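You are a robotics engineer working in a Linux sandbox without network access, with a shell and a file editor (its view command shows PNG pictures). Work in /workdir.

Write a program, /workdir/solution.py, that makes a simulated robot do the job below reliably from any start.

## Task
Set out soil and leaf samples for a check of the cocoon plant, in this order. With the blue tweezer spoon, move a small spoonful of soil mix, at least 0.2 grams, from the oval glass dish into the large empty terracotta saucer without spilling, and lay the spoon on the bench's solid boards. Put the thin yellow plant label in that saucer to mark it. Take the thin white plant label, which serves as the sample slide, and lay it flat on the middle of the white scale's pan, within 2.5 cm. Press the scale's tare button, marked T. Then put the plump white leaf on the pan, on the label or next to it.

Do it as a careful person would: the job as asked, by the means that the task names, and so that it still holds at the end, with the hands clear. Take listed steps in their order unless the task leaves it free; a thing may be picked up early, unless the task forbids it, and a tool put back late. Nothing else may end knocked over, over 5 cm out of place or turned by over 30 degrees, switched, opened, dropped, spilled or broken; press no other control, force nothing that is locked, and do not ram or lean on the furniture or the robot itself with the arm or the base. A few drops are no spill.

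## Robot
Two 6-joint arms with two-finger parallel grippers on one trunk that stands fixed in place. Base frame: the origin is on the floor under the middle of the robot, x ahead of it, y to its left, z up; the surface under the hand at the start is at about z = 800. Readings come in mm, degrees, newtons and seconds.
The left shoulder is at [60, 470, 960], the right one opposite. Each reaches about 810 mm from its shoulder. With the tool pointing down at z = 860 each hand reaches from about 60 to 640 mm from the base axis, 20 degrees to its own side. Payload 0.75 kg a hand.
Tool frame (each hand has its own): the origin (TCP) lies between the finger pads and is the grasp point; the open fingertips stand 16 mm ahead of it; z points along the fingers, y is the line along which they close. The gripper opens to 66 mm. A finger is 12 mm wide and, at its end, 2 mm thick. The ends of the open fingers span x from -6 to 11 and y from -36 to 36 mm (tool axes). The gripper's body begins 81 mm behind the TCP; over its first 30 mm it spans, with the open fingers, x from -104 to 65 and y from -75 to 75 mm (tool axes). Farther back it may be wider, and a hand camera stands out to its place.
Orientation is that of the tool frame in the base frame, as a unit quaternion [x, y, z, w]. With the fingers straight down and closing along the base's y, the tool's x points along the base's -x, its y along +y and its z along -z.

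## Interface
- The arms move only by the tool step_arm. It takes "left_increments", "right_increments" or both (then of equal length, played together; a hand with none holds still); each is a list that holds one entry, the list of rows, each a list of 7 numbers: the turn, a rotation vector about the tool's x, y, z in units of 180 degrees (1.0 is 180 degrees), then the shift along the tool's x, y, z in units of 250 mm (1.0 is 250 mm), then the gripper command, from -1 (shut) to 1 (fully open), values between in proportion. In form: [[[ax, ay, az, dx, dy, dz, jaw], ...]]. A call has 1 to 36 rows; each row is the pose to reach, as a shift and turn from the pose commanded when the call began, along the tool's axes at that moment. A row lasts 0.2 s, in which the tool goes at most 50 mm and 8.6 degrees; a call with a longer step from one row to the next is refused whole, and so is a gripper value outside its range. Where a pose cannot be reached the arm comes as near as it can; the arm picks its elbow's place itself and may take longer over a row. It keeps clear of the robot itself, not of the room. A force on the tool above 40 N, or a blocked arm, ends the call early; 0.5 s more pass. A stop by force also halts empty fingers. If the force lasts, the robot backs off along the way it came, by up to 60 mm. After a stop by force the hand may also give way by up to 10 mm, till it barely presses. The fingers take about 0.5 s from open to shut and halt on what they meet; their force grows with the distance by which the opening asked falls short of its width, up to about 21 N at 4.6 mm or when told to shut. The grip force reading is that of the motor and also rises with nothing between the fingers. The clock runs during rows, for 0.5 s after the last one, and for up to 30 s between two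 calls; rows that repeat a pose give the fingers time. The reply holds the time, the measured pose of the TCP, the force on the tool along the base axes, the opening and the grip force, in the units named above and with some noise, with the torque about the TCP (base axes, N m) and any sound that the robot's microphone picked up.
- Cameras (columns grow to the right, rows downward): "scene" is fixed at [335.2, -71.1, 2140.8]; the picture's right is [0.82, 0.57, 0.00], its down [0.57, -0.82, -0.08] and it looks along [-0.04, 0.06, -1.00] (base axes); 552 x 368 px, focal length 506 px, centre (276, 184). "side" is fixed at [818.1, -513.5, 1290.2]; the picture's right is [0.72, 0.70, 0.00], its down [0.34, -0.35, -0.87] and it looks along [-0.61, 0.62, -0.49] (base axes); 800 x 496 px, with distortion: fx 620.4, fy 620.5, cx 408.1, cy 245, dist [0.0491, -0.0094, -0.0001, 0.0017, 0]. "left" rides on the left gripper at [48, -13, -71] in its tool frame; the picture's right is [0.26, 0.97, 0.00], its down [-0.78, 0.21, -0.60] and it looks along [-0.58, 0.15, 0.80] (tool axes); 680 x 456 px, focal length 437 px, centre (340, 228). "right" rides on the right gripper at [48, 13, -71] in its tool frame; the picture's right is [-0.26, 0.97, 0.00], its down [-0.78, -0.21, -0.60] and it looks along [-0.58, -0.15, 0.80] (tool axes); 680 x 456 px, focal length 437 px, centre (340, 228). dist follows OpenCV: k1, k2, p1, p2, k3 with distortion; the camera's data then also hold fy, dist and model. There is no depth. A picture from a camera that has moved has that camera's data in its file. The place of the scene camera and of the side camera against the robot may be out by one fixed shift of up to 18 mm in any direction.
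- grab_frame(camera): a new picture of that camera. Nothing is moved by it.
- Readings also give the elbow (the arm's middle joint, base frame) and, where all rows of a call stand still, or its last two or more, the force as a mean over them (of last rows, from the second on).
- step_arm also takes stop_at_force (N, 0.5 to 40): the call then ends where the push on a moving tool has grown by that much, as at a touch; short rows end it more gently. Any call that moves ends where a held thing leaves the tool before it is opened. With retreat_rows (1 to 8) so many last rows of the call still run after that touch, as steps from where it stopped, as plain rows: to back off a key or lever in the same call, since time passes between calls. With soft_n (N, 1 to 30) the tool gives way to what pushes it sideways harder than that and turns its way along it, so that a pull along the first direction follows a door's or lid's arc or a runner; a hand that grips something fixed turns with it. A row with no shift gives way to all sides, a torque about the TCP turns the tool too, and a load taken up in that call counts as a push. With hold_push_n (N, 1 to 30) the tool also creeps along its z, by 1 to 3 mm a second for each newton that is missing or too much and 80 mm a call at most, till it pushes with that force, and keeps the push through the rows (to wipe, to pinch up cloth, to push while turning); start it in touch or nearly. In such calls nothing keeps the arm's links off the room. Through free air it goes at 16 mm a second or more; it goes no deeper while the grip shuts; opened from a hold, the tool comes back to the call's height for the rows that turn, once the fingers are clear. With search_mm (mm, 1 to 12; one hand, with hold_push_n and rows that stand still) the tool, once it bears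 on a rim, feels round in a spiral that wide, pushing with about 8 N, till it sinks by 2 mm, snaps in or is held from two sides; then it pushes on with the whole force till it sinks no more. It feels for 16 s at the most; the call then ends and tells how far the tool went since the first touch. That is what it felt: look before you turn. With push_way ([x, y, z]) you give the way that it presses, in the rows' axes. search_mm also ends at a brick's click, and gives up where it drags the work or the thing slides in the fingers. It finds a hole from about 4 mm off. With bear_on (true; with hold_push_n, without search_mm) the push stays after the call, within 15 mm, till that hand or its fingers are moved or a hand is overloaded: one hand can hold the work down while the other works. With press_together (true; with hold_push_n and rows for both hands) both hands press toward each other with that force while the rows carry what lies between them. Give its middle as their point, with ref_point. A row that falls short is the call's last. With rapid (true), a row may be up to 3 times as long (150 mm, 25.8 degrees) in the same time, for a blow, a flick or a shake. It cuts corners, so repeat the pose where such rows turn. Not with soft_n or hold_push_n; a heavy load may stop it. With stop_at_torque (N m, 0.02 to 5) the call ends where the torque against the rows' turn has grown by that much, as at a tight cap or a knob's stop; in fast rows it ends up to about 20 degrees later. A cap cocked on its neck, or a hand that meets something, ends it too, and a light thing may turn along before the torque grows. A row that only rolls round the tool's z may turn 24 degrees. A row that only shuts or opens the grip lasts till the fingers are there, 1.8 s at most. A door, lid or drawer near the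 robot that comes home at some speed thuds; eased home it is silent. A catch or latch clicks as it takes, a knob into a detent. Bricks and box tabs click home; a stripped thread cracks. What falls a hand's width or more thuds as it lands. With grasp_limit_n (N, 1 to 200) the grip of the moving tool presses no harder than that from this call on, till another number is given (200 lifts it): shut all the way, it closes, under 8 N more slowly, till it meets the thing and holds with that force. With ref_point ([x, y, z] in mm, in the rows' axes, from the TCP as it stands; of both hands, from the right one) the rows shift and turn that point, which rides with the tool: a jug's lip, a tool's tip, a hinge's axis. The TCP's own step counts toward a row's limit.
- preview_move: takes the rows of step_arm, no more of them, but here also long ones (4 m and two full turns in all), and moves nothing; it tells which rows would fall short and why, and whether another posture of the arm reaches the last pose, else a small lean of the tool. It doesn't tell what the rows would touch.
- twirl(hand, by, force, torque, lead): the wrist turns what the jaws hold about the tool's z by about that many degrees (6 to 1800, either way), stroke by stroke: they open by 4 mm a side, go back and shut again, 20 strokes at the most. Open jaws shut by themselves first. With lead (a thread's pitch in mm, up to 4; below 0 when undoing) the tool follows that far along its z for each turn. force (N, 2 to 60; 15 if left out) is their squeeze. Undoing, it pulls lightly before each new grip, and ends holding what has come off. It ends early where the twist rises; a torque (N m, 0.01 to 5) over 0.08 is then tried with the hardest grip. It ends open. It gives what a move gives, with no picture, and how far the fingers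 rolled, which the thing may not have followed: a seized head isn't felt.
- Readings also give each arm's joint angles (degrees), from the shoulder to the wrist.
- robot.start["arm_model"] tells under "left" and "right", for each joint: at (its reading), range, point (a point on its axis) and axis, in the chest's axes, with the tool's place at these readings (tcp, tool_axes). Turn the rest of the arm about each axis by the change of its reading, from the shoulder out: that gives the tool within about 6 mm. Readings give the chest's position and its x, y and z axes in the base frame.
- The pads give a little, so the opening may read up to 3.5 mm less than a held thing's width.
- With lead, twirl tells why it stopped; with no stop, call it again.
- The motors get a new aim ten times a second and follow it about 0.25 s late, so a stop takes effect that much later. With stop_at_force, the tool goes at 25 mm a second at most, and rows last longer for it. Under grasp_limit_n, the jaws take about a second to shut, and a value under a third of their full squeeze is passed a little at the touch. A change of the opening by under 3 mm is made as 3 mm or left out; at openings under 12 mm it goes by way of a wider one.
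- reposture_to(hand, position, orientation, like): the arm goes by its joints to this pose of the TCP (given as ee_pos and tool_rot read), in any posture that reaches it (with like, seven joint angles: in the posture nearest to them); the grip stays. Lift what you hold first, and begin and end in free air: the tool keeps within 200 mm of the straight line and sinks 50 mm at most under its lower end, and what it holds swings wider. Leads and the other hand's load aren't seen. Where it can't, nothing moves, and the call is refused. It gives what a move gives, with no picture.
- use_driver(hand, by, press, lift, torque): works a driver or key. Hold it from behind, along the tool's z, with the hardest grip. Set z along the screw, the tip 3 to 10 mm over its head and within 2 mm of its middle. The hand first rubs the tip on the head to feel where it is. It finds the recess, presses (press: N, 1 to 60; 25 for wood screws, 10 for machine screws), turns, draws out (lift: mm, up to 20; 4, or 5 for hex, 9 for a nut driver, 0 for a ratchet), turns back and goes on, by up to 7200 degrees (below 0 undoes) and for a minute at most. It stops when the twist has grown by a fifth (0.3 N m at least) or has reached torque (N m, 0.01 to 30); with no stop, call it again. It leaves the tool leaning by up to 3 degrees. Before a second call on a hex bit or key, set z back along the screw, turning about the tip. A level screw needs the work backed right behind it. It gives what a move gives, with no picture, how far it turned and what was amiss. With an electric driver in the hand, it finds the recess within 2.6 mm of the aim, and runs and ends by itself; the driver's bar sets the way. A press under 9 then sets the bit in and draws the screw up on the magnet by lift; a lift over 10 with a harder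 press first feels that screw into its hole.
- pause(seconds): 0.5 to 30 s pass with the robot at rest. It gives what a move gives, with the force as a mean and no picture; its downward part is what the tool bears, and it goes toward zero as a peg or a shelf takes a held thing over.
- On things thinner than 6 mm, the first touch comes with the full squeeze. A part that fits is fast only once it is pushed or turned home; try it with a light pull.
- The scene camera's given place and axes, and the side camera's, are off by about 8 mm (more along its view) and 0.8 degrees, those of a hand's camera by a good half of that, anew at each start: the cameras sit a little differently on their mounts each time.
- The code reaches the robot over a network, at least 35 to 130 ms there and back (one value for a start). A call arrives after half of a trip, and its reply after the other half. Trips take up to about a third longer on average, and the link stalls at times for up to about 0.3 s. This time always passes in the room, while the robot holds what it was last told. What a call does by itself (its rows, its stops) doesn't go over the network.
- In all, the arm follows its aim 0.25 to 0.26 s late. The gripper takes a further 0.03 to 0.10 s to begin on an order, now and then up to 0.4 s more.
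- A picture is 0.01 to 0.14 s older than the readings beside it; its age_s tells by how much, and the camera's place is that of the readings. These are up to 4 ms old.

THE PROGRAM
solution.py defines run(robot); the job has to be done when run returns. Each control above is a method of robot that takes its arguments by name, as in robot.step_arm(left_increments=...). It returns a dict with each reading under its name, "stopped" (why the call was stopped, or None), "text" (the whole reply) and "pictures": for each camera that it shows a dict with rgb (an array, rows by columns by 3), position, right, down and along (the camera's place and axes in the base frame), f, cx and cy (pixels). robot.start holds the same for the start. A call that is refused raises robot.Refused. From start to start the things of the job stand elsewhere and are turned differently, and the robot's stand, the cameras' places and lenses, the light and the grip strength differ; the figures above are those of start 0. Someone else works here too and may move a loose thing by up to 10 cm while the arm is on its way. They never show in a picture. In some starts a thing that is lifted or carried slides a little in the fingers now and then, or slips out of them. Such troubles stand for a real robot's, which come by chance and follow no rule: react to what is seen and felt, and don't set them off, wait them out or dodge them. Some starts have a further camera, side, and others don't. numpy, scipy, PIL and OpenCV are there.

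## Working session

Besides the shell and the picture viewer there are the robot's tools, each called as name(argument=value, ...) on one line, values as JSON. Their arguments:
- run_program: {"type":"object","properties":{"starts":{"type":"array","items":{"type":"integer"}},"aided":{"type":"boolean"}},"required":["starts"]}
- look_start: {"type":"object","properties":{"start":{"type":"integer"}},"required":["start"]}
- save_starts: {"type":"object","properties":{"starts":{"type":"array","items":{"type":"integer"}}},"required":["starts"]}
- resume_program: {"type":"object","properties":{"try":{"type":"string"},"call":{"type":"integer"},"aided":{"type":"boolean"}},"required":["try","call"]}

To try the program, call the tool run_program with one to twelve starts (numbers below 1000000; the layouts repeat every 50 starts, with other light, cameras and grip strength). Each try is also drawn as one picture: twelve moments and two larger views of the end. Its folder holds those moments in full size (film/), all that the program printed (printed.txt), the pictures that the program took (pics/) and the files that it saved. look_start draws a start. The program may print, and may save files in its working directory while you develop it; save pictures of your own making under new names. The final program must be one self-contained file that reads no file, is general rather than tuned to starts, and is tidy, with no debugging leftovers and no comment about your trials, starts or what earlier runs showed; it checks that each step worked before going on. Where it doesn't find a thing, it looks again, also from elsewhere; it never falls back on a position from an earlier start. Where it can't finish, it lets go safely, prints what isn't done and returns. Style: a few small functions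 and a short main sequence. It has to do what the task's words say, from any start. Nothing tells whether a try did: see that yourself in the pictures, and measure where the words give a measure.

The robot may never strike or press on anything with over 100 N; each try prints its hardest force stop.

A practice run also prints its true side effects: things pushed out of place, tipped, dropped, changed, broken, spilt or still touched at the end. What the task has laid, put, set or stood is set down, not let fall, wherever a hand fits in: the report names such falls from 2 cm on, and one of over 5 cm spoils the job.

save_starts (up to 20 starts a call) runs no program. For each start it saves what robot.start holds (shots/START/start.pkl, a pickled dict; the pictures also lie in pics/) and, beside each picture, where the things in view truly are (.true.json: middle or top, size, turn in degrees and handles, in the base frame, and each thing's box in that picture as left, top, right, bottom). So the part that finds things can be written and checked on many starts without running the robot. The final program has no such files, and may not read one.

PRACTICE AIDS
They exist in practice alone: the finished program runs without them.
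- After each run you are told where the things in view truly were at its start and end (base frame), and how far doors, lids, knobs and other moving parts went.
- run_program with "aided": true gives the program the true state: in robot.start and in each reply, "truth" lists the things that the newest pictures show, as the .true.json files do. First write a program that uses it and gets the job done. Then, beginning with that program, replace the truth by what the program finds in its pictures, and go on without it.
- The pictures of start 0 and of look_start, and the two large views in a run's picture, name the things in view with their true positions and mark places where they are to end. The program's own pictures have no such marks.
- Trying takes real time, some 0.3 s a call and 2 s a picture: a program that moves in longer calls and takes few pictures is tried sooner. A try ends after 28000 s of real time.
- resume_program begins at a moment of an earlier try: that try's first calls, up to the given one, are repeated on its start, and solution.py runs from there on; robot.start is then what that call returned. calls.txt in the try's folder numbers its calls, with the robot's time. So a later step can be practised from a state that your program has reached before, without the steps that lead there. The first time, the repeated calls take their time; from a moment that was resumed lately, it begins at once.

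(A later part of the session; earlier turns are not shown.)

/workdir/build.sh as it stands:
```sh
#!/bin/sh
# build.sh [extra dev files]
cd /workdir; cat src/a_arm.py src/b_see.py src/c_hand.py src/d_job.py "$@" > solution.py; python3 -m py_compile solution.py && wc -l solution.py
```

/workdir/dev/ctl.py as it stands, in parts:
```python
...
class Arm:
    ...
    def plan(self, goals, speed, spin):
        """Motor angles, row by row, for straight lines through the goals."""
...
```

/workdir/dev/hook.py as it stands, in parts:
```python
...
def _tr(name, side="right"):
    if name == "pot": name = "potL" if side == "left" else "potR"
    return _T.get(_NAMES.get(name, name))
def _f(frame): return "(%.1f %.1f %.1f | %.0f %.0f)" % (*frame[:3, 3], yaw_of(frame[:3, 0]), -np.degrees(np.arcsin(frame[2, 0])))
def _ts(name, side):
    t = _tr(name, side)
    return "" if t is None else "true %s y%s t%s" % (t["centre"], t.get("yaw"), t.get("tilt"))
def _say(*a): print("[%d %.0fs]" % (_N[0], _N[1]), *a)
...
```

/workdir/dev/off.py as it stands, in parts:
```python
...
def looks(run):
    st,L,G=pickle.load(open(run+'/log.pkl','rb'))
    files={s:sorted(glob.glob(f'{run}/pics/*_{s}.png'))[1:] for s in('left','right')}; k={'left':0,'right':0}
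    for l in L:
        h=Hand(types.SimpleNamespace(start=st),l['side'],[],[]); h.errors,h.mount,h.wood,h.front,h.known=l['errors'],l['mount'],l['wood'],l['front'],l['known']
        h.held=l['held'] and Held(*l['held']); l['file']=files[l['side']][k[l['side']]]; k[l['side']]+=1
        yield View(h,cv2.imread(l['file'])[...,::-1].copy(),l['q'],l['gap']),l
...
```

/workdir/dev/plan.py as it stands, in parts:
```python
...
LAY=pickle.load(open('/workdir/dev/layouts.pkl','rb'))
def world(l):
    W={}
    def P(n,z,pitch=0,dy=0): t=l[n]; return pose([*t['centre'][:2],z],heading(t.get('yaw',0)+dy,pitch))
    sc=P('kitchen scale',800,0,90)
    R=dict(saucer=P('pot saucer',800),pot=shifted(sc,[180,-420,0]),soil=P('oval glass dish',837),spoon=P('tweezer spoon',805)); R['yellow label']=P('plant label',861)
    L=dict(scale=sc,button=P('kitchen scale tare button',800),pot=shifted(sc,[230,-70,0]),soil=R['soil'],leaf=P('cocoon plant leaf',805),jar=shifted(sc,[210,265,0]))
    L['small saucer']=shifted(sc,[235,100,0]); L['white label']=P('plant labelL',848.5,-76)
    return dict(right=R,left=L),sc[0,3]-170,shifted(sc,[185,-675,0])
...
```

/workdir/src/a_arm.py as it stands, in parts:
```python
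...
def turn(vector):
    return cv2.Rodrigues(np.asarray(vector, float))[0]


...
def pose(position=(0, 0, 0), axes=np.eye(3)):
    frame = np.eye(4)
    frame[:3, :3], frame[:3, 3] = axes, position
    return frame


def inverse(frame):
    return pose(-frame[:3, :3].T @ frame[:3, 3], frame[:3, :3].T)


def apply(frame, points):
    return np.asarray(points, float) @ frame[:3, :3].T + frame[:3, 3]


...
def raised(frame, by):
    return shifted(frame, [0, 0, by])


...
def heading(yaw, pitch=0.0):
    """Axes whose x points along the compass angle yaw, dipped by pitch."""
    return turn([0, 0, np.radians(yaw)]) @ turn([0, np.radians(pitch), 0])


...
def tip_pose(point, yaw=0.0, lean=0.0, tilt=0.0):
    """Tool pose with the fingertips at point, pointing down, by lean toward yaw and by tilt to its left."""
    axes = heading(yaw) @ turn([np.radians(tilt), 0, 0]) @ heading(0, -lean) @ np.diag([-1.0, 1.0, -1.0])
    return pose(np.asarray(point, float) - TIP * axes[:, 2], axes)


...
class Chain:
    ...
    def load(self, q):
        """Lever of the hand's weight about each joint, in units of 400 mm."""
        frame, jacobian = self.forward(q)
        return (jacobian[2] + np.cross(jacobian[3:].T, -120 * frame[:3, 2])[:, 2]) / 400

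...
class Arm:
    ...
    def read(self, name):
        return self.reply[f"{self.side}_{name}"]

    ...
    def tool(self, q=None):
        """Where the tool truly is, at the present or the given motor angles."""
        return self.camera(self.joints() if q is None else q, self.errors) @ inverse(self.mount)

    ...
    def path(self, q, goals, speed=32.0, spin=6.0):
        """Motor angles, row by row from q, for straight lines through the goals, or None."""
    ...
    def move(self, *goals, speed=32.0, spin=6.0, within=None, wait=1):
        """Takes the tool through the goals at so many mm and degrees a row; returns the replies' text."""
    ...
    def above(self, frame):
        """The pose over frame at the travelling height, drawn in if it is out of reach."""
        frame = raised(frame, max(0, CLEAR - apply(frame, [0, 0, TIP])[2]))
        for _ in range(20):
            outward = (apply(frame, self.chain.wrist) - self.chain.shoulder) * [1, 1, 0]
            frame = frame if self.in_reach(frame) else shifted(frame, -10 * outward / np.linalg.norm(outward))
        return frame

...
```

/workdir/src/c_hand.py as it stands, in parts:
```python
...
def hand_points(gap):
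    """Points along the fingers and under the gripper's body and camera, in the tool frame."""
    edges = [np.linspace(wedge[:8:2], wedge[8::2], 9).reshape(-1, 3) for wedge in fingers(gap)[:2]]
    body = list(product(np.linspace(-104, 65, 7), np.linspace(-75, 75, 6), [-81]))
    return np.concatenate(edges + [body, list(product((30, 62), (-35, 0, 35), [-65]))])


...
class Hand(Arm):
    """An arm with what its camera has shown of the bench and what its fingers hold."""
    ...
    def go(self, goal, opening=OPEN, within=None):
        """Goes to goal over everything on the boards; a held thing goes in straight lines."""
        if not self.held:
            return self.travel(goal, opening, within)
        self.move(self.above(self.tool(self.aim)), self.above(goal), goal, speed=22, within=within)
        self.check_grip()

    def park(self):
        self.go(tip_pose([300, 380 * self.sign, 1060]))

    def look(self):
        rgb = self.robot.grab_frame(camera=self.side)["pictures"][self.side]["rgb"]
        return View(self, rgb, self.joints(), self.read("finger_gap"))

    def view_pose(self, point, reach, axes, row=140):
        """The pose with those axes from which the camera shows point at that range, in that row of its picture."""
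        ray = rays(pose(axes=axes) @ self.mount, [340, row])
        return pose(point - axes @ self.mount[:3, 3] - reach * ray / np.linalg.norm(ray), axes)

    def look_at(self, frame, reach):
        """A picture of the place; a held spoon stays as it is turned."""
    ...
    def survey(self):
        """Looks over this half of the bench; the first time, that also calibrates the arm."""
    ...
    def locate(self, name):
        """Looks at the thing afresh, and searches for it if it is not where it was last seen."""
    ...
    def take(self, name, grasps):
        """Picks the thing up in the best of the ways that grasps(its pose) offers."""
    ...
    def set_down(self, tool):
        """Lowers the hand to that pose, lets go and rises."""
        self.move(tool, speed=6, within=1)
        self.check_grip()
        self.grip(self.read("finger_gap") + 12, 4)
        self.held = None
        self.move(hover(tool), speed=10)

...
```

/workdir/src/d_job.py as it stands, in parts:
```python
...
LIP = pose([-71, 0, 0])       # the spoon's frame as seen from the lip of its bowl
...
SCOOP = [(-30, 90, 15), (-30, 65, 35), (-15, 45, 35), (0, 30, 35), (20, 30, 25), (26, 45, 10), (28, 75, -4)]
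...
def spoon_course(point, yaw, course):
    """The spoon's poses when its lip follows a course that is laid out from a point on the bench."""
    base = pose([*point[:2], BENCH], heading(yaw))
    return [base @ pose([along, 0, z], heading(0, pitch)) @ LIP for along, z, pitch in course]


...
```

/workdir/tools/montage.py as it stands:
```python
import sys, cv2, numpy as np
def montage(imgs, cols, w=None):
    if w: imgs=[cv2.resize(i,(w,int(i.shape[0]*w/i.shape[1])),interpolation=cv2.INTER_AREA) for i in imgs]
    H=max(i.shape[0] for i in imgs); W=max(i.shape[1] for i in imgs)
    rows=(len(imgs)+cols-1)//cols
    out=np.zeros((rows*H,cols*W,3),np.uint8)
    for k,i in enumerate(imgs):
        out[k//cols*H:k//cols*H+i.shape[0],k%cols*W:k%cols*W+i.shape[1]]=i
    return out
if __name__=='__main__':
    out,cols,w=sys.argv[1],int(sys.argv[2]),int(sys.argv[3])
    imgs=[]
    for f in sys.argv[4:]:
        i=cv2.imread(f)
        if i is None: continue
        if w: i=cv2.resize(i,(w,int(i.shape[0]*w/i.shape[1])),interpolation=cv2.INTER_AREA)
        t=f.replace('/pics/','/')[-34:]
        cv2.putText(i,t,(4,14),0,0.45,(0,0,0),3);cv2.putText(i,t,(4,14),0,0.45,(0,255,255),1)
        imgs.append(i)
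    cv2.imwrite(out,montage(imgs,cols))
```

View /workdir/view/m.png

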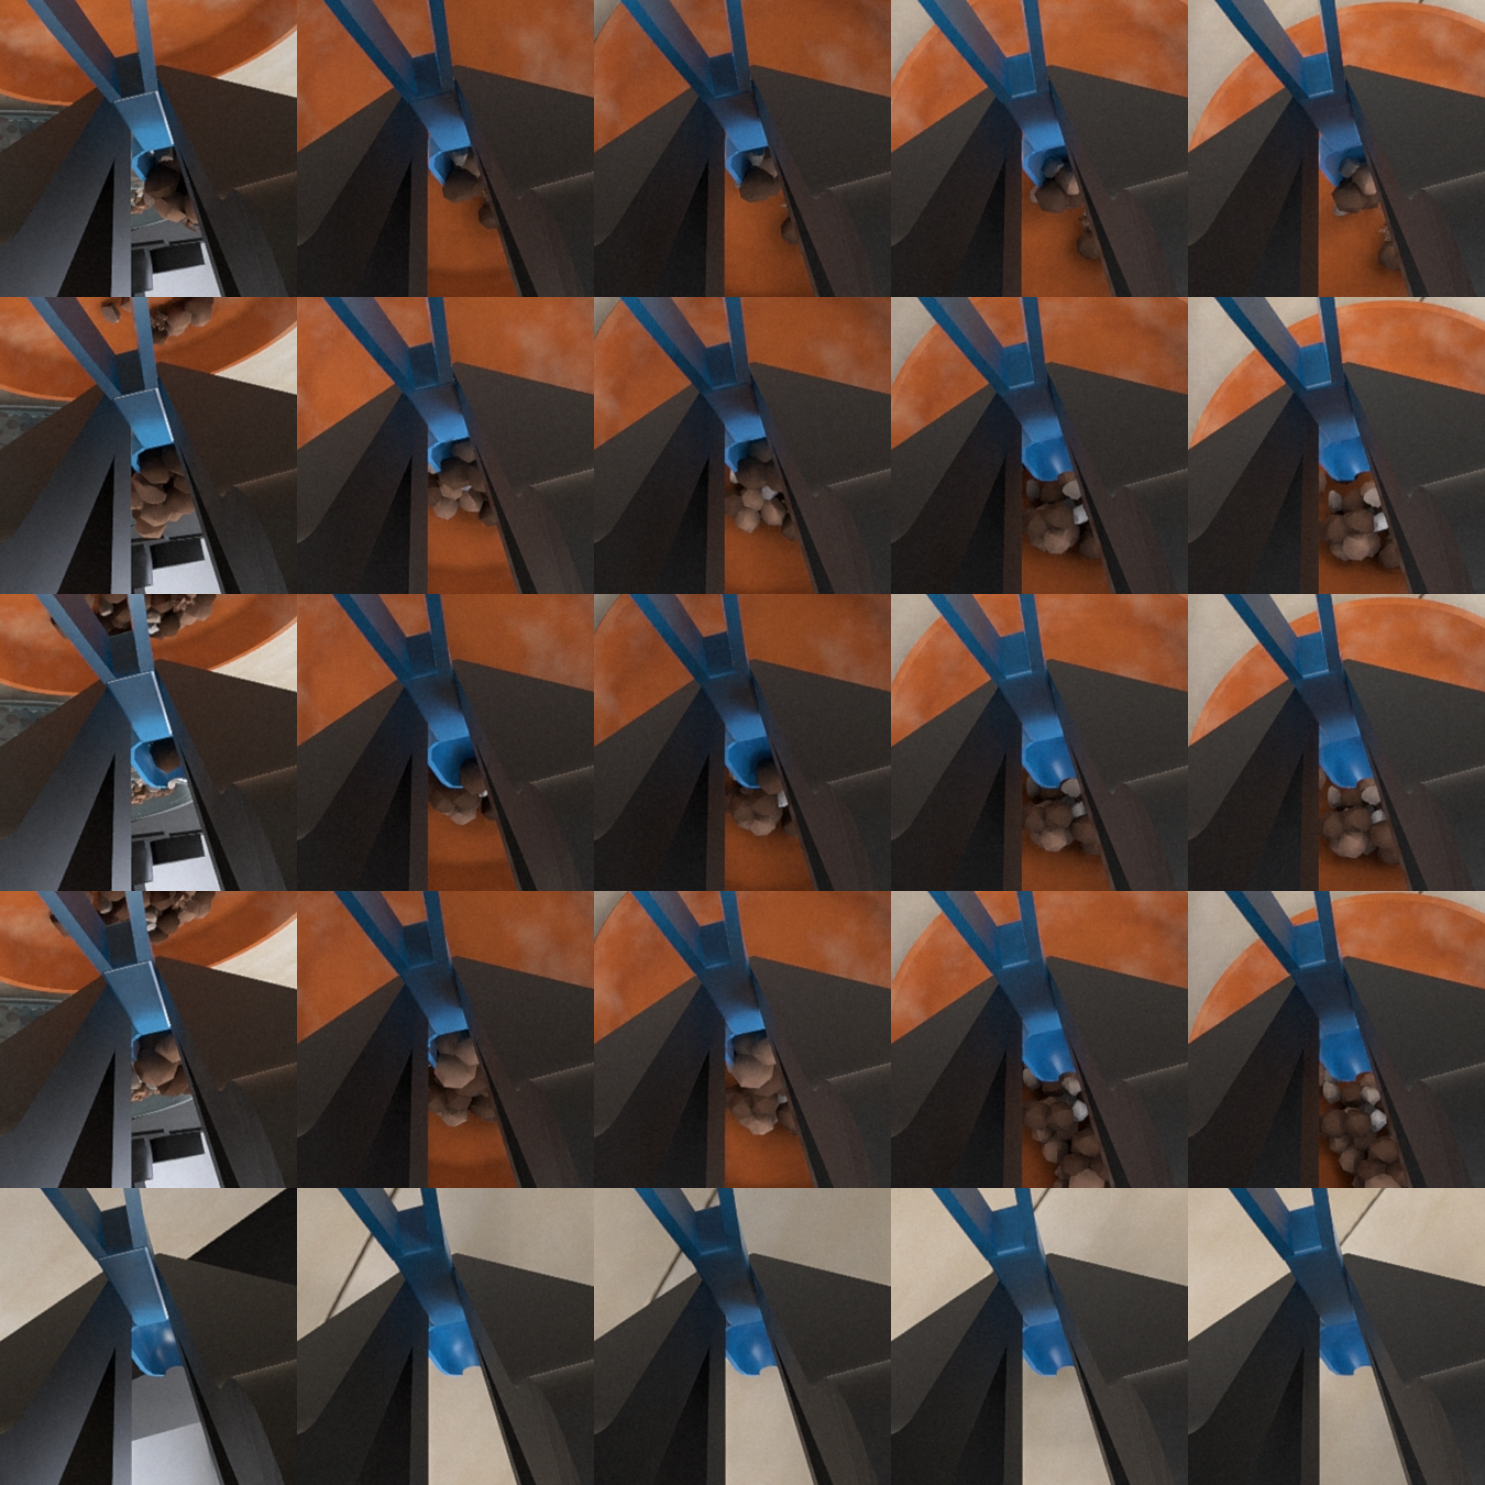

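View /workdir/view/m2.png

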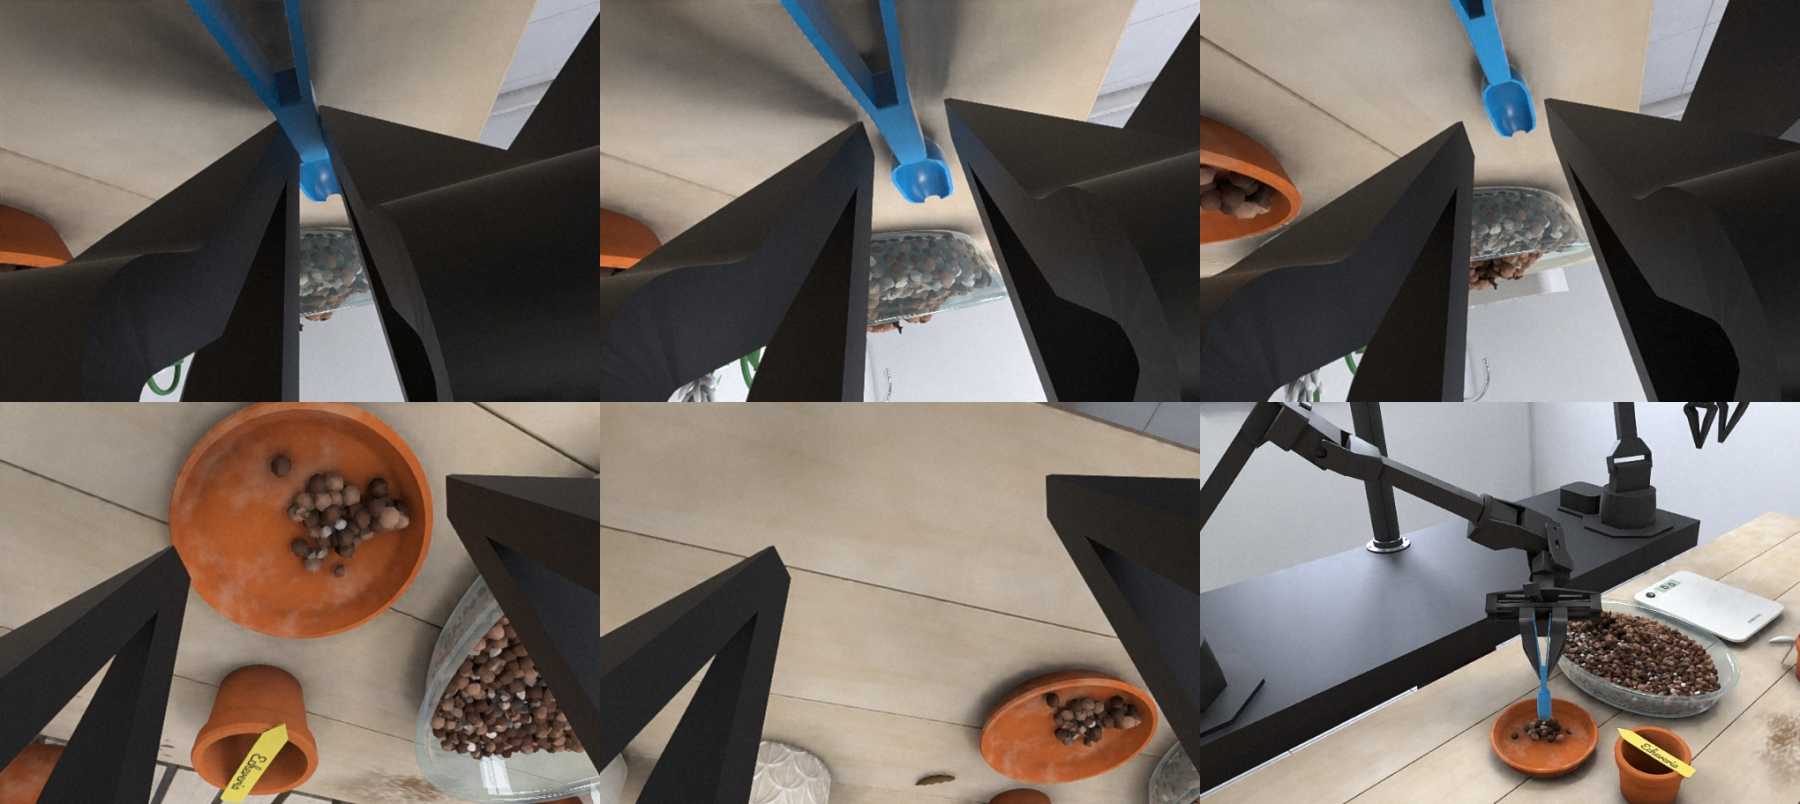

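```bash
cd /workdir && cat > dev/x2.py <<'EOF'
def _test(robot):
    R = Hand(robot, "right", ["saucer", "pot"], ["soil", "spoon", "yellow label"]); L = Hand(robot, "left", [], [])
    L.park(); R.survey(); R.locate("soil"); R.take("spoon", spoon_grasps)
    L.go(L.view_pose(np.array([350, 190, 818.]), 330, tip_pose([0, 0, 0], -90, 15)[:3, :3], 100))
    soil = R.known["soil"][:3, 3]
    T = lambda p, yaw, c: [s @ R.held.tool for s in spoon_course(p, yaw, c)]
    deep = np.array(SCOOP) - [0, 6, 0]; deep[-2:] = SCOOP[-2:]
    steep = [(-25, 90, 15), (-25, 65, 45), (-15, 45, 45), (0, 26, 45), (18, 26, 30), (26, 45, 10), (28, 75, -4)]
    for k, (off, course) in enumerate([((-30, 0), SCOOP), ((-60, 10), deep), ((0, 0), steep), ((30, 0), deep), ((-30, 0), deep), ((60, 0), SCOOP), ((0, 10), deep), ((-45, 0), steep), ((15, 0), deep)]):
        w = T(soil + [*off, 0], 85, course)
        R.go(w[0]); R.move(*w[1:3], speed=6, spin=3); f = [R.read("wrist_force")]
        for p in w[3:]:
            R.move(p, speed=6, spin=3); f.append(R.read("wrist_force"))
        R.look(); _say("scoop", k, f, _ts("spoon", "right"), _f(R.tool() @ inverse(R.held.tool)))
        at = [385 + 12 * (k % 4), 165 + 14 * (k // 4), 915] if k < 8 else [300, -330, 915]
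        lip = lambda roll, pitch: pose(at, heading(80, pitch) @ turn([np.radians(roll), 0, 0])) @ LIP @ R.held.tool
        R.move(lip(0, -4), speed=15); R.move(lip(0, 20), lip(-60, 25), lip(-110, 30), spin=4, wait=4); R.move(lip(-60, 25), lip(0, 20))
        R.move(raised(w[0], 30)); L.look()
    R.look_at(pose([300, -330, 800]), 260)
EOF
./build.sh dev/hook.py dev/x2.py
```

```text
1192 solution.py
```

run_program(starts=[6], aided=true)

```text
start 6: the program ran to its end; ended at 104 s after 45 calls; force stops 0; side effects: spilled 3 ml or g; blue spoon is still touched; label doesn't lie flat; something was spilt; picture: runs/015_start6/film.png
truly, at the start (base frame, mm): tweezer spoon middle [275.0, -257.0, 805.0], turned 92.0 degrees; oval glass dish middle [410.0, -55.0, 826.0], turned 0.0 degrees; pot saucer middle [430.0, -260.0, 810.0], turned -90.0 degrees; potting bench top [460.0, -100.0, 800.0], turned -90.0 degrees; plant label middle [570.0, -230.0, 861.0], turned 0.0 degrees; plant label middle [576.0, 120.0, 848.0], turned 0.0 degrees; kitchen scale pan top [408.0, 190.0, 818.0], turned -90.0 degrees; kitchen scale tare button middle [304.0, 135.0, 819.0], slid to -0.0 (shut 0.0, open 2.0); cocoon plant leaf middle [539.0, 221.0, 805.0], turned -129.0 degrees; kitchen scale middle [390.0, 190.0, 809.0], turned -90.0 degrees; sprung prong of the tweezer spoon middle [269.0, -285.0, 805.0], turned to -0.0 degrees (shut 0.0, open 15.0); little terracotta pot middle [620.0, 120.0, 830.0], turned -90.0 degrees; fertiliser saucer middle [625.0, 290.0, 809.0], turned -90.0 degrees; little terracotta pot middle [570.0, -230.0, 830.0], turned -90.0 degrees; lid middle [600.0, 455.0, 894.0], turned -90.0 degrees; shrivelled leaf middle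 [543.0, -332.0, 803.0], turned -55.0 degrees
truly, at the end (base frame, mm): tweezer spoon middle [380.0, 91.0, 912.0], turned 79.0 degrees; oval glass dish middle [410.0, -55.0, 826.0], turned 0.0 degrees; pot saucer middle [430.0, -260.0, 810.0], turned -90.0 degrees; potting bench top [460.0, -100.0, 800.0], turned -90.0 degrees; plant label middle [570.0, -230.0, 861.0], turned 0.0 degrees; plant label middle [576.0, 120.0, 848.0], turned 0.0 degrees; kitchen scale pan top [408.0, 190.0, 818.0], turned -90.0 degrees; kitchen scale tare button middle [304.0, 135.0, 819.0], slid to -0.0 (shut 0.0, open 2.0); cocoon plant leaf middle [539.0, 221.0, 805.0], turned -129.0 degrees; sprung prong of the tweezer spoon middle [368.0, 66.0, 911.0], turned to -0.0 degrees (shut 0.0, open 15.0); kitchen scale middle [390.0, 190.0, 809.0], turned -90.0 degrees; little terracotta pot middle [620.0, 120.0, 830.0], turned -90.0 degrees; lid middle [600.0, 455.0, 894.0], turned -90.0 degrees; fertiliser saucer middle [625.0, 290.0, 809.0], turned -90.0 degrees; fertiliser jar middle [600.0, 455.0, 849.0], turned -90.0 degrees; little terracotta pot middle [570.0, -230.0, 830.0], turned -90.0 degrees
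truly, parts that move: kitchen scale tare button slides from 0 (shut) to 2 (open) mm: -0 at the start, -0 to -0 on the way, -0 at the end; sprung prong of the tweezer spoon turns from 0 (shut) to 15 (open) degrees: -0 at the start, -0 to -0 on the way, -0 at the end; tool drawer slides from 0 (shut) to 320 (open) mm: 0 at the start, 0 to 0 on the way, 0 at the end
[24 43s] survey right front 213.5 cpu 9 saucer 0.99 425,-259; yellow label 0.97 567,-230; pot 0.86 565,-229; soil 0.97 412,-67; spoon 0.94 269,-255; soil 0.92 383,-43; soil 0.83 732,50; pot 0.70 427,-292
[26 56s] locate soil (401.1 -55.4 837.0 | -180 -0) true [410.0, -55.0, 826.0] y0.0 t0
[28 62s] locate spoon (268.1 -256.4 805.0 | 92 -0) true [275.0, -257.0, 805.0] y92.0 t0
[28 62s]   way cost 0.0 room 40 z axis [-0.02  0.62 -0.79]
[31 70s]   track spoon (267.7 -256.6 805.0 | 92 -0) m0.89 d0.4 true [275.0, -257.0, 805.0] y92.0 t0
[35 76s]   grip 0 -> 6.8 tip [ 268.  -246.3  803.4]
[44 99s] scoop 0 [[-11.1, -13.9, 1.3], [-12.0, -13.6, 0.3], [13.9, 16.1, -3.4], [14.7, 13.6, -4.8], [13.3, 10.6, -6.0]] true [375.0, -100.0, 869.0] y85.0 t4 (367.4 -99.0 868.8 | 85 -4)
Traceback (most recent call last):
  File "solution.py", line 1168, in run
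    (globals().get("_test") or _run)(_Spy(robot))
    ~~~~~~~~~~~~~~~~~~~~~~~~~~~~~~~~^^^^^^^^^^^^^
  File "solution.py", line 1190, in _test
    R.move(lip(0, -4), speed=15); R.move(lip(0, 20), lip(-60, 25), lip(-110, 30), spin=4, wait=4); R.move(lip(-60, 25), lip(0, 20))
                                  ~~~~~~^^^^^^^^^^^^^^^^^^^^^^^^^^^^^^^^^^^^^^^^^^^^^^^^^^^^^^^^^
  File "solution.py", line 265, in move
    raise Trouble(f"the {self.side} hand cannot reach {np.round(goals[-1][:3, 3])}")
<run_path>.Trouble: the right hand cannot reach [364. 105. 947.]
[45 104s] cpu 10
```

```bash
cd /workdir && ls runs/015_start6/film; python3 tools/montage.py view/m.png 3 640 $(ls runs/015_start6/pics/*_right.png | tail -1) $(ls runs/015_start6/film/* | tail -5)
```

```text
00_0s.png
01_6s.png
02_19s.png
03_25s.png
04_31s.png
05_56s.png
06_62s.png
07_76s.png
08_83s.png
09_91s.png
10_104s.png
11_104s.png
```

View /workdir/view/m.png

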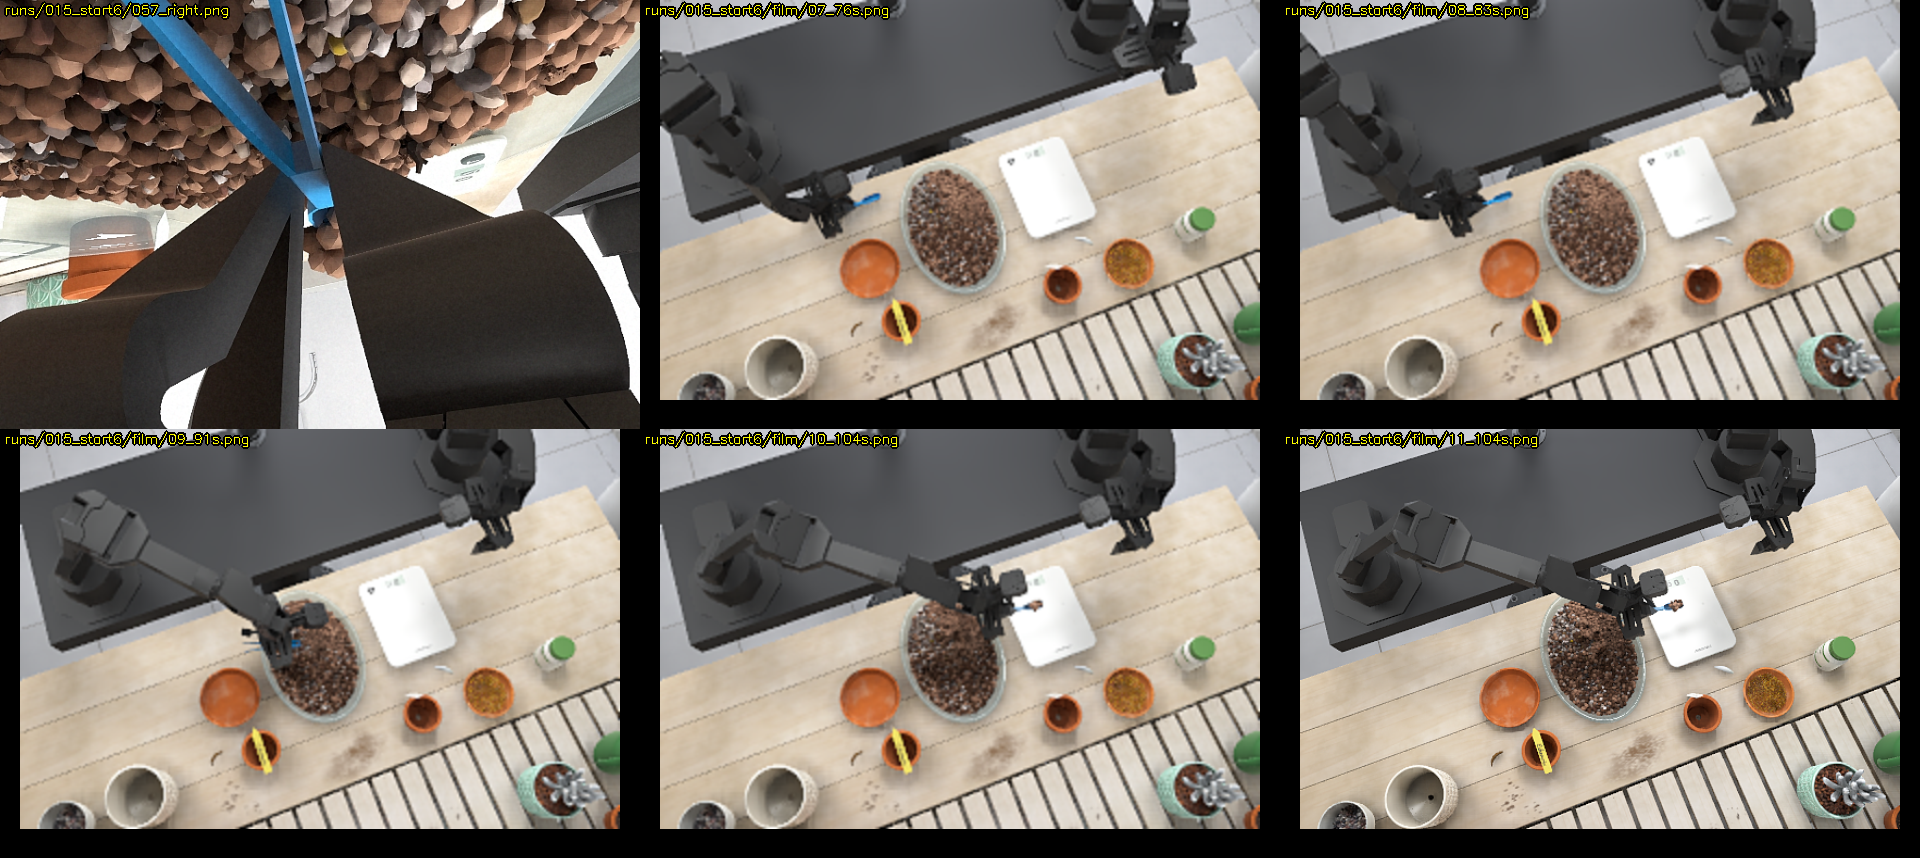

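```bash
cd /workdir && cat > /tmp/t.py <<'EOF'
import sys; sys.argv=['x']; __name__='x'
exec(open('/workdir/dev/plan.py').read())
st=pickle.load(open('/workdir/shots/6/start.pkl','rb')); W,FRONT,CREAM=world(LAY[6]); STAT={}; ROWS=[0]; WAYS=[]
h=Hand(types.SimpleNamespace(start=st),'right',[],[]); h.survey(); h.take('spoon',spoon_grasps)
for yaw in (20,40,60,80,100):
  for sg in (1,-1):
    for pitch in (10,25):
      lip = lambda roll, pitch: pose([400,165,915], heading(yaw, pitch) @ turn([np.radians(roll), 0, 0])) @ LIP @ h.held.tool
      P=[lip(0,-4),lip(sg*60,pitch/2),lip(sg*110,pitch)]; a=h.path(h.aim,[h.above(h.tool())]+P)
      if a is not None: print(yaw,sg,pitch,np.degrees(a[-1]),np.degrees(np.abs(np.array(a)[:,4]).min()).round(), apply(P[-1],hand_points(8))[:,2].min().round())
EOF
python3 /tmp/t.py
```

```text
40 1 10 [ 52.8  50.9  84.1 139.6  63.1 -42. ] 18.0 805.0
40 1 25 [ 52.8  44.1  85.5 131.7  50.1 -23.3] 18.0 824.0
60 1 10 [ 45.2  60.3  63.5 113.1  73.8 -18.9] 23.0 805.0
60 1 25 [ 45.2  54.   65.1 103.3  65.8  -0.1] 23.0 824.0
60 -1 10 [  79.4   63.1   57.3 -109.5   76.3   14.1] 23.0 805.0
60 -1 25 [ 79.4  56.9  59.  -99.6  69.2  -4.1] 23.0 824.0
80 -1 10 [  72.5   52.    81.6 -134.    64.6   37.7] 28.0 805.0
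80 -1 25 [  72.6   45.3   82.9 -125.4   52.6   18.5] 34.0 824.0
100 -1 10 [  62.3   48.6   89.4 -167.2   58.    60.9] 8.0 805.0
100 -1 25 [  62.4   41.6   90.8 -164.8   42.5   47.2] 15.0 824.0
```

```bash
cd /workdir && cat > dev/x2.py <<'EOF'
def _test(robot):
    R = Hand(robot, "right", ["saucer", "pot"], ["soil", "spoon", "yellow label"]); L = Hand(robot, "left", [], [])
    L.park(); R.survey(); R.locate("soil"); R.take("spoon", spoon_grasps)
    eye = L.view_pose(np.array([360, 180, 818.]), 300, tip_pose([0, 0, 0], -60, -5)[:3, :3], 110)
    soil = R.known["soil"][:3, 3]
    T = lambda p, yaw, c: [s @ R.held.tool for s in spoon_course(p, yaw, c)]
    shed = [(-30, 90, 15), (-30, 65, 35), (-15, 45, 35), (0, 30, 35), (20, 30, 25), (26, 45, 15), (26, 58, 15), (26, 56, 42), (28, 75, -4)]
    lift = [(-30, 90, 15), (-30, 65, 35), (-15, 45, 35), (0, 28, 35), (20, 28, 35), (26, 55, 35), (28, 75, -4)]
    shedd = np.array(shed); shedd[3:5, 1] = 25
    for k, (off, course) in enumerate([((-30, 0), shed), ((-70, 10), lift), ((5, 0), shedd), ((40, 0), lift), ((70, 0), shed), ((-30, 0), shedd), ((-70, 10), shed), ((5, 0), lift)]):
        w = T(soil + [*off, 0], 85, course)
        R.go(w[0]); R.move(*w[1:], speed=6, spin=3)
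        R.look(); _say("scoop", k, _ts("spoon", "right"), _f(R.tool() @ inverse(R.held.tool)))
        at = [385 + 18 * (k % 4), 160 + 18 * (k // 4), 945]
        lip = lambda roll, pitch: pose(at, heading(75, pitch) @ turn([np.radians(roll), 0, 0])) @ LIP @ R.held.tool
        R.move(lip(0, -4), speed=15); R.move(lip(-60, 12), lip(-105, 25), spin=4, wait=4); R.move(lip(-60, 12), lip(0, -4))
        R.move(raised(w[0], 30)); L.go(eye); L.look(); L.park()
    tool = raised(R.held.origin @ R.held.tool, 1)
    R.go(raised(tool, 40)); R.set_down(tool)
EOF
./build.sh dev/hook.py dev/x2.py
```

```text
1192 solution.py
```

run_program(starts=[6], aided=true)

```text
start 6: the program ran to its end; ended at 475 s after 140 calls; force stops 0; side effects: spilled 6 ml or g; label doesn't lie flat; something was spilt; picture: runs/016_start6/film.png
truly, at the start (base frame, mm): tweezer spoon middle [275.0, -257.0, 805.0], turned 92.0 degrees; oval glass dish middle [410.0, -55.0, 826.0], turned 0.0 degrees; pot saucer middle [430.0, -260.0, 810.0], turned -90.0 degrees; potting bench top [460.0, -100.0, 800.0], turned -90.0 degrees; plant label middle [570.0, -230.0, 861.0], turned 0.0 degrees; plant label middle [576.0, 120.0, 848.0], turned 0.0 degrees; kitchen scale pan top [408.0, 190.0, 818.0], turned -90.0 degrees; kitchen scale tare button middle [304.0, 135.0, 819.0], slid to -0.0 (shut 0.0, open 2.0); cocoon plant leaf middle [539.0, 221.0, 805.0], turned -129.0 degrees; kitchen scale middle [390.0, 190.0, 809.0], turned -90.0 degrees; sprung prong of the tweezer spoon middle [269.0, -285.0, 805.0], turned to -0.0 degrees (shut 0.0, open 15.0); little terracotta pot middle [620.0, 120.0, 830.0], turned -90.0 degrees; fertiliser saucer middle [625.0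, 290.0, 809.0], turned -90.0 degrees; little terracotta pot middle [570.0, -230.0, 830.0], turned -90.0 degrees; lid middle [600.0, 455.0, 894.0], turned -90.0 degrees; shrivelled leaf middle [543.0, -332.0, 803.0], turned -55.0 degrees
truly, at the end (base frame, mm): tweezer spoon middle [274.0, -271.0, 805.0], turned 92.0 degrees; oval glass dish middle [410.0, -55.0, 826.0], turned 0.0 degrees; pot saucer middle [430.0, -260.0, 810.0], turned -90.0 degrees; potting bench top [460.0, -100.0, 800.0], turned -90.0 degrees; plant label middle [570.0, -230.0, 861.0], turned 0.0 degrees; plant label middle [576.0, 120.0, 848.0], turned 0.0 degrees; kitchen scale pan top [408.0, 190.0, 818.0], turned -90.0 degrees; kitchen scale tare button middle [304.0, 135.0, 819.0], slid to -0.0 (shut 0.0, open 2.0); cocoon plant leaf middle [539.0, 221.0, 805.0], turned -129.0 degrees; sprung prong of the tweezer spoon middle [268.0, -299.0, 805.0], turned to -0.0 degrees (shut 0.0, open 15.0); shrivelled leaf middle [543.0, -332.0, 803.0], turned -55.0 degrees; little terracotta pot middle [570.0, -230.0, 830.0], turned -90.0 degrees; kitchen scale middle [390.0, 190.0, 809.0], turned -90.0 degrees; lid middle [600.0, 455.0, 894.0], turned -90.0 degrees; cream glazed pot middle [575.0, -485.0, 858.0], turned -90.0 degrees; fertiliser jar middle [600.0, 455.0, 849.0], turned -90.0 degrees
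truly, parts that move: kitchen scale tare button slides from 0 (shut) to 2 (open) mm: -0 at the start, -0 to -0 on the way, -0 at the end; sprung prong of the tweezer spoon turns from 0 (shut) to 15 (open) degrees: -0 at the start, -0 to -0 on the way, -0 at the end; tool drawer slides from 0 (shut) to 320 (open) mm: 0 at the start, 0 to 0 on the way, 0 at the end
[24 43s] survey right front 214.4 cpu 9 saucer 0.99 426,-260; yellow label 0.98 568,-230; pot 0.86 566,-230; soil 0.97 412,-67; spoon 0.95 270,-257; pot 0.94 414,-230; soil 0.90 383,-42; soil 0.84 730,37; pot 0.70 428,-292
[26 56s] locate soil (402.5 -56.5 837.0 | -179 -0) true [410.0, -55.0, 826.0] y0.0 t0
[28 62s] locate spoon (268.8 -256.9 805.0 | 92 -0) true [275.0, -257.0, 805.0] y92.0 t0
[28 62s]   way cost 0.0 room 40 z axis [-0.02  0.62 -0.79]
[31 69s]   track spoon (268.7 -258.2 805.0 | 92 -0) m0.89 d1.3 true [275.0, -257.0, 805.0] y92.0 t0
[37 78s]   grip 0 -> 7.4 tip [ 267.4 -249.1  803. ]
[42 100s] scoop 0 true [374.0, -100.0, 872.0] y85.0 t2 (369.2 -98.4 872.7 | 85 -4)
[54 144s] scoop 1 true [333.0, -89.0, 870.0] y84.0 t2 (328.7 -87.9 870.4 | 85 -4)
[66 193s] scoop 2 true [409.0, -104.0, 873.0] y84.0 t2 (404.7 -98.8 874.5 | 85 -4)
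[78 238s] scoop 3 true [442.0, -106.0, 872.0] y85.0 t2 (438.0 -98.9 873.2 | 85 -4)
[90 286s] scoop 4 true [473.0, -106.0, 873.0] y85.0 t2 (469.0 -98.9 874.6 | 85 -4)
[102 336s] scoop 5 true [373.0, -107.0, 870.0] y85.0 t3 (369.1 -98.4 871.2 | 85 -4)
[114 385s] scoop 6 true [332.0, -98.0, 870.0] y85.0 t3 (328.3 -89.5 871.0 | 85 -4)
[126 431s] scoop 7 true [408.0, -108.0, 872.0] y85.0 t3 (403.9 -99.3 873.4 | 85 -4)
[139 473s]   grip 18 -> 18.5 tip [ 266.5 -249.9  803.4]
[140 475s] cpu 13
```

```bash
cd /workdir && python3 - <<'EOF'
import glob,cv2,sys
sys.path.insert(0,'tools'); from montage import montage
R=[cv2.imread(x) for x in sorted(glob.glob('runs/016_start6/pics/*_right.png'))[-8:]]
L=[cv2.imread(x) for x in sorted(glob.glob('runs/016_start6/pics/*_left.png'))[-8:]]
a=[cv2.resize(i[110:330,240:460],(240,240)) for i in R]
top=montage(a,8); b=montage([i[:330,100:580] for i in L],4)
import numpy as np
cv2.imwrite('view/m.png',np.vstack([top,b]))
EOF
```

```text
(no output)
```

View /workdir/view/m.png

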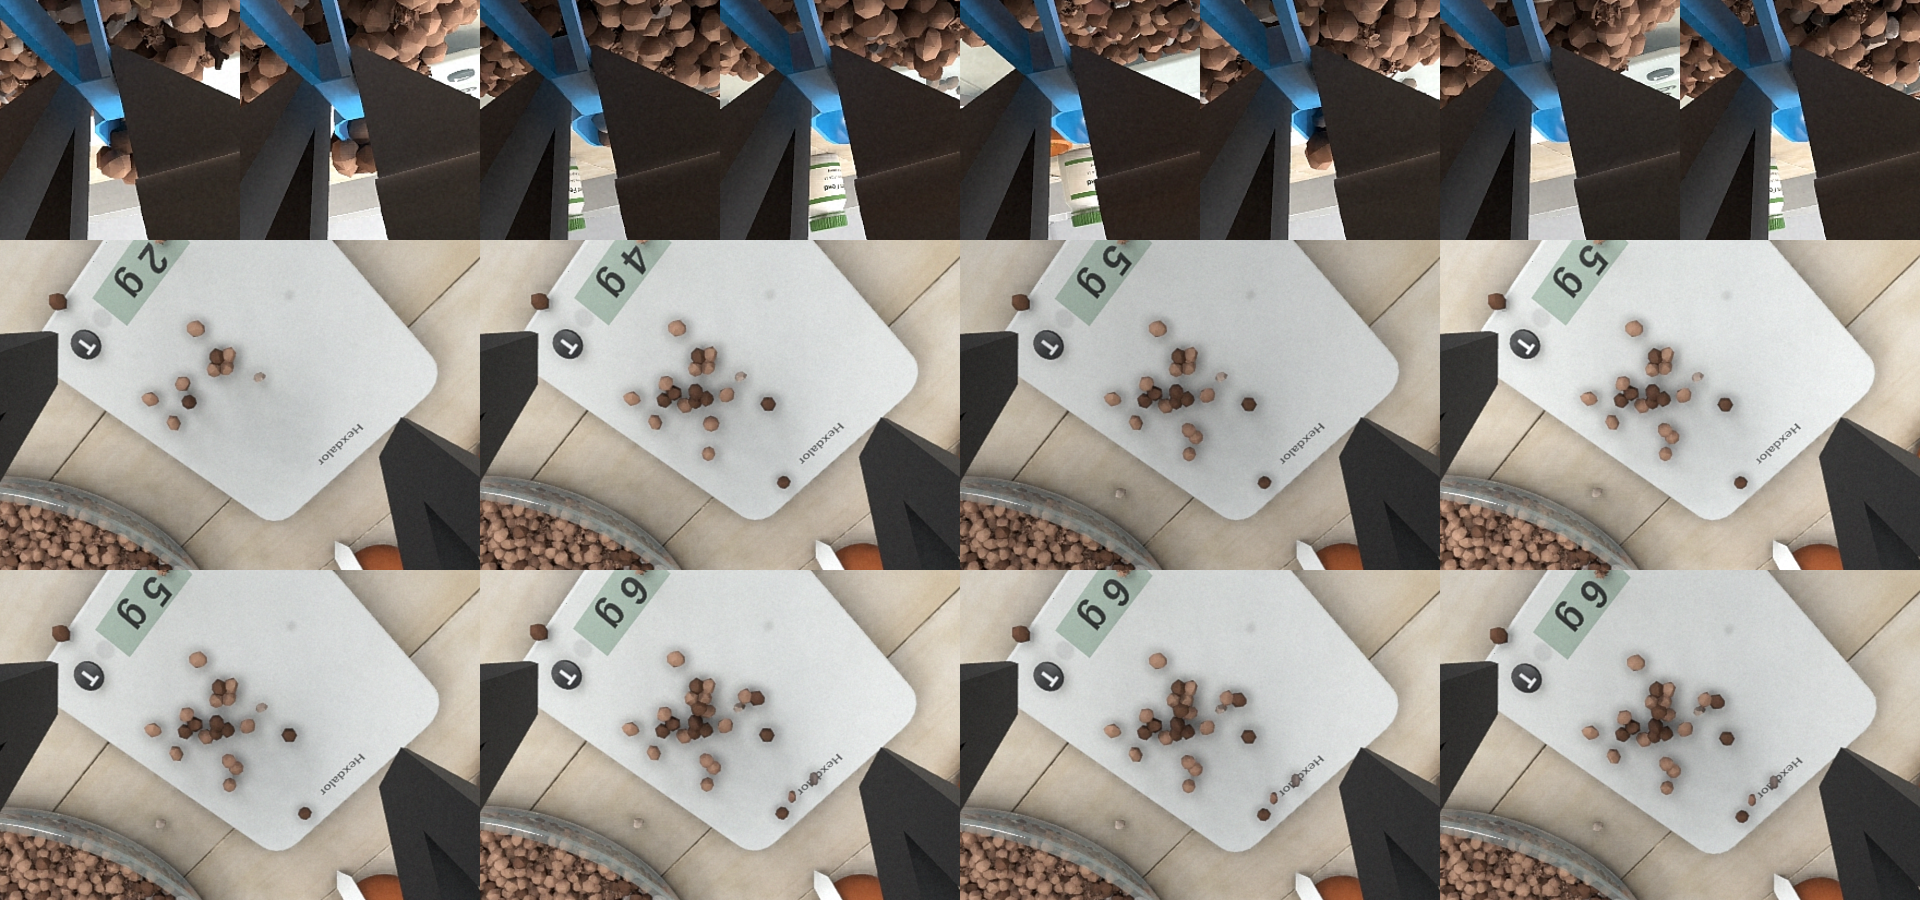

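```bash
cd /workdir
cat > dev/x3.py <<'EOF'
def _test(robot):
    R = Hand(robot, "right", ["saucer", "pot"], ["soil", "spoon", "yellow label"]); L = Hand(robot, "left", [], [])
    L.park(); R.survey(); R.locate("soil"); R.take("spoon", spoon_grasps)
    soil = R.known["soil"][:3, 3]
    T = lambda p, yaw, c: [s @ R.held.tool for s in spoon_course(p, yaw, c)]
    def rel(tag):
        R.look(); E = R.tool() @ inverse(R.held.tool); t = _tr("spoon")
        _say(tag, np.round(apply(inverse(E), t["centre"]), 1), "tilt", t["tilt"], "exp", _f(E), R.read("finger_gap"), R.read("wrist_force"))
    for k, (off, z) in enumerate([((-70, -10), 26), ((-45, -10), 22), ((-20, -20), 18), ((5, -25), 14), ((-90, 10), 22), ((-60, 20), 18)]):
        w = T(soil + [*off, 0], 75, [(-30, 90, 15), (-30, 65, 35), (-15, 45, 35), (-15 + (45 - z) * 1.1, z, 35), (-5 + (45 - z) * 1.1, z, 25), (-2 + (45 - z) * 1.1, 45, 10), ((45 - z) * 1.1, 75, -4)])
        R.go(w[0]); rel("before"); R.move(*w[1:4], speed=6, spin=3); rel("in %d" % z); R.move(*w[4:], speed=6, spin=3); rel("after")
        w = T(R.known["saucer"][:3, 3], 135, [(0, 75, -4), (0, 35, 0), (5, 28, 30), (10, 28, 90)])
        R.go(w[0]); R.move(*w[1:], speed=7, spin=4, wait=4); R.move(raised(w[2], 60))
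    tool = raised(R.held.origin @ R.held.tool, 1)
    R.go(raised(tool, 40)); rel("end"); R.set_down(tool); R.look_at(R.known["saucer"], 220)
EOF
./build.sh dev/hook.py dev/x3.py
```

```text
1188 solution.py
```

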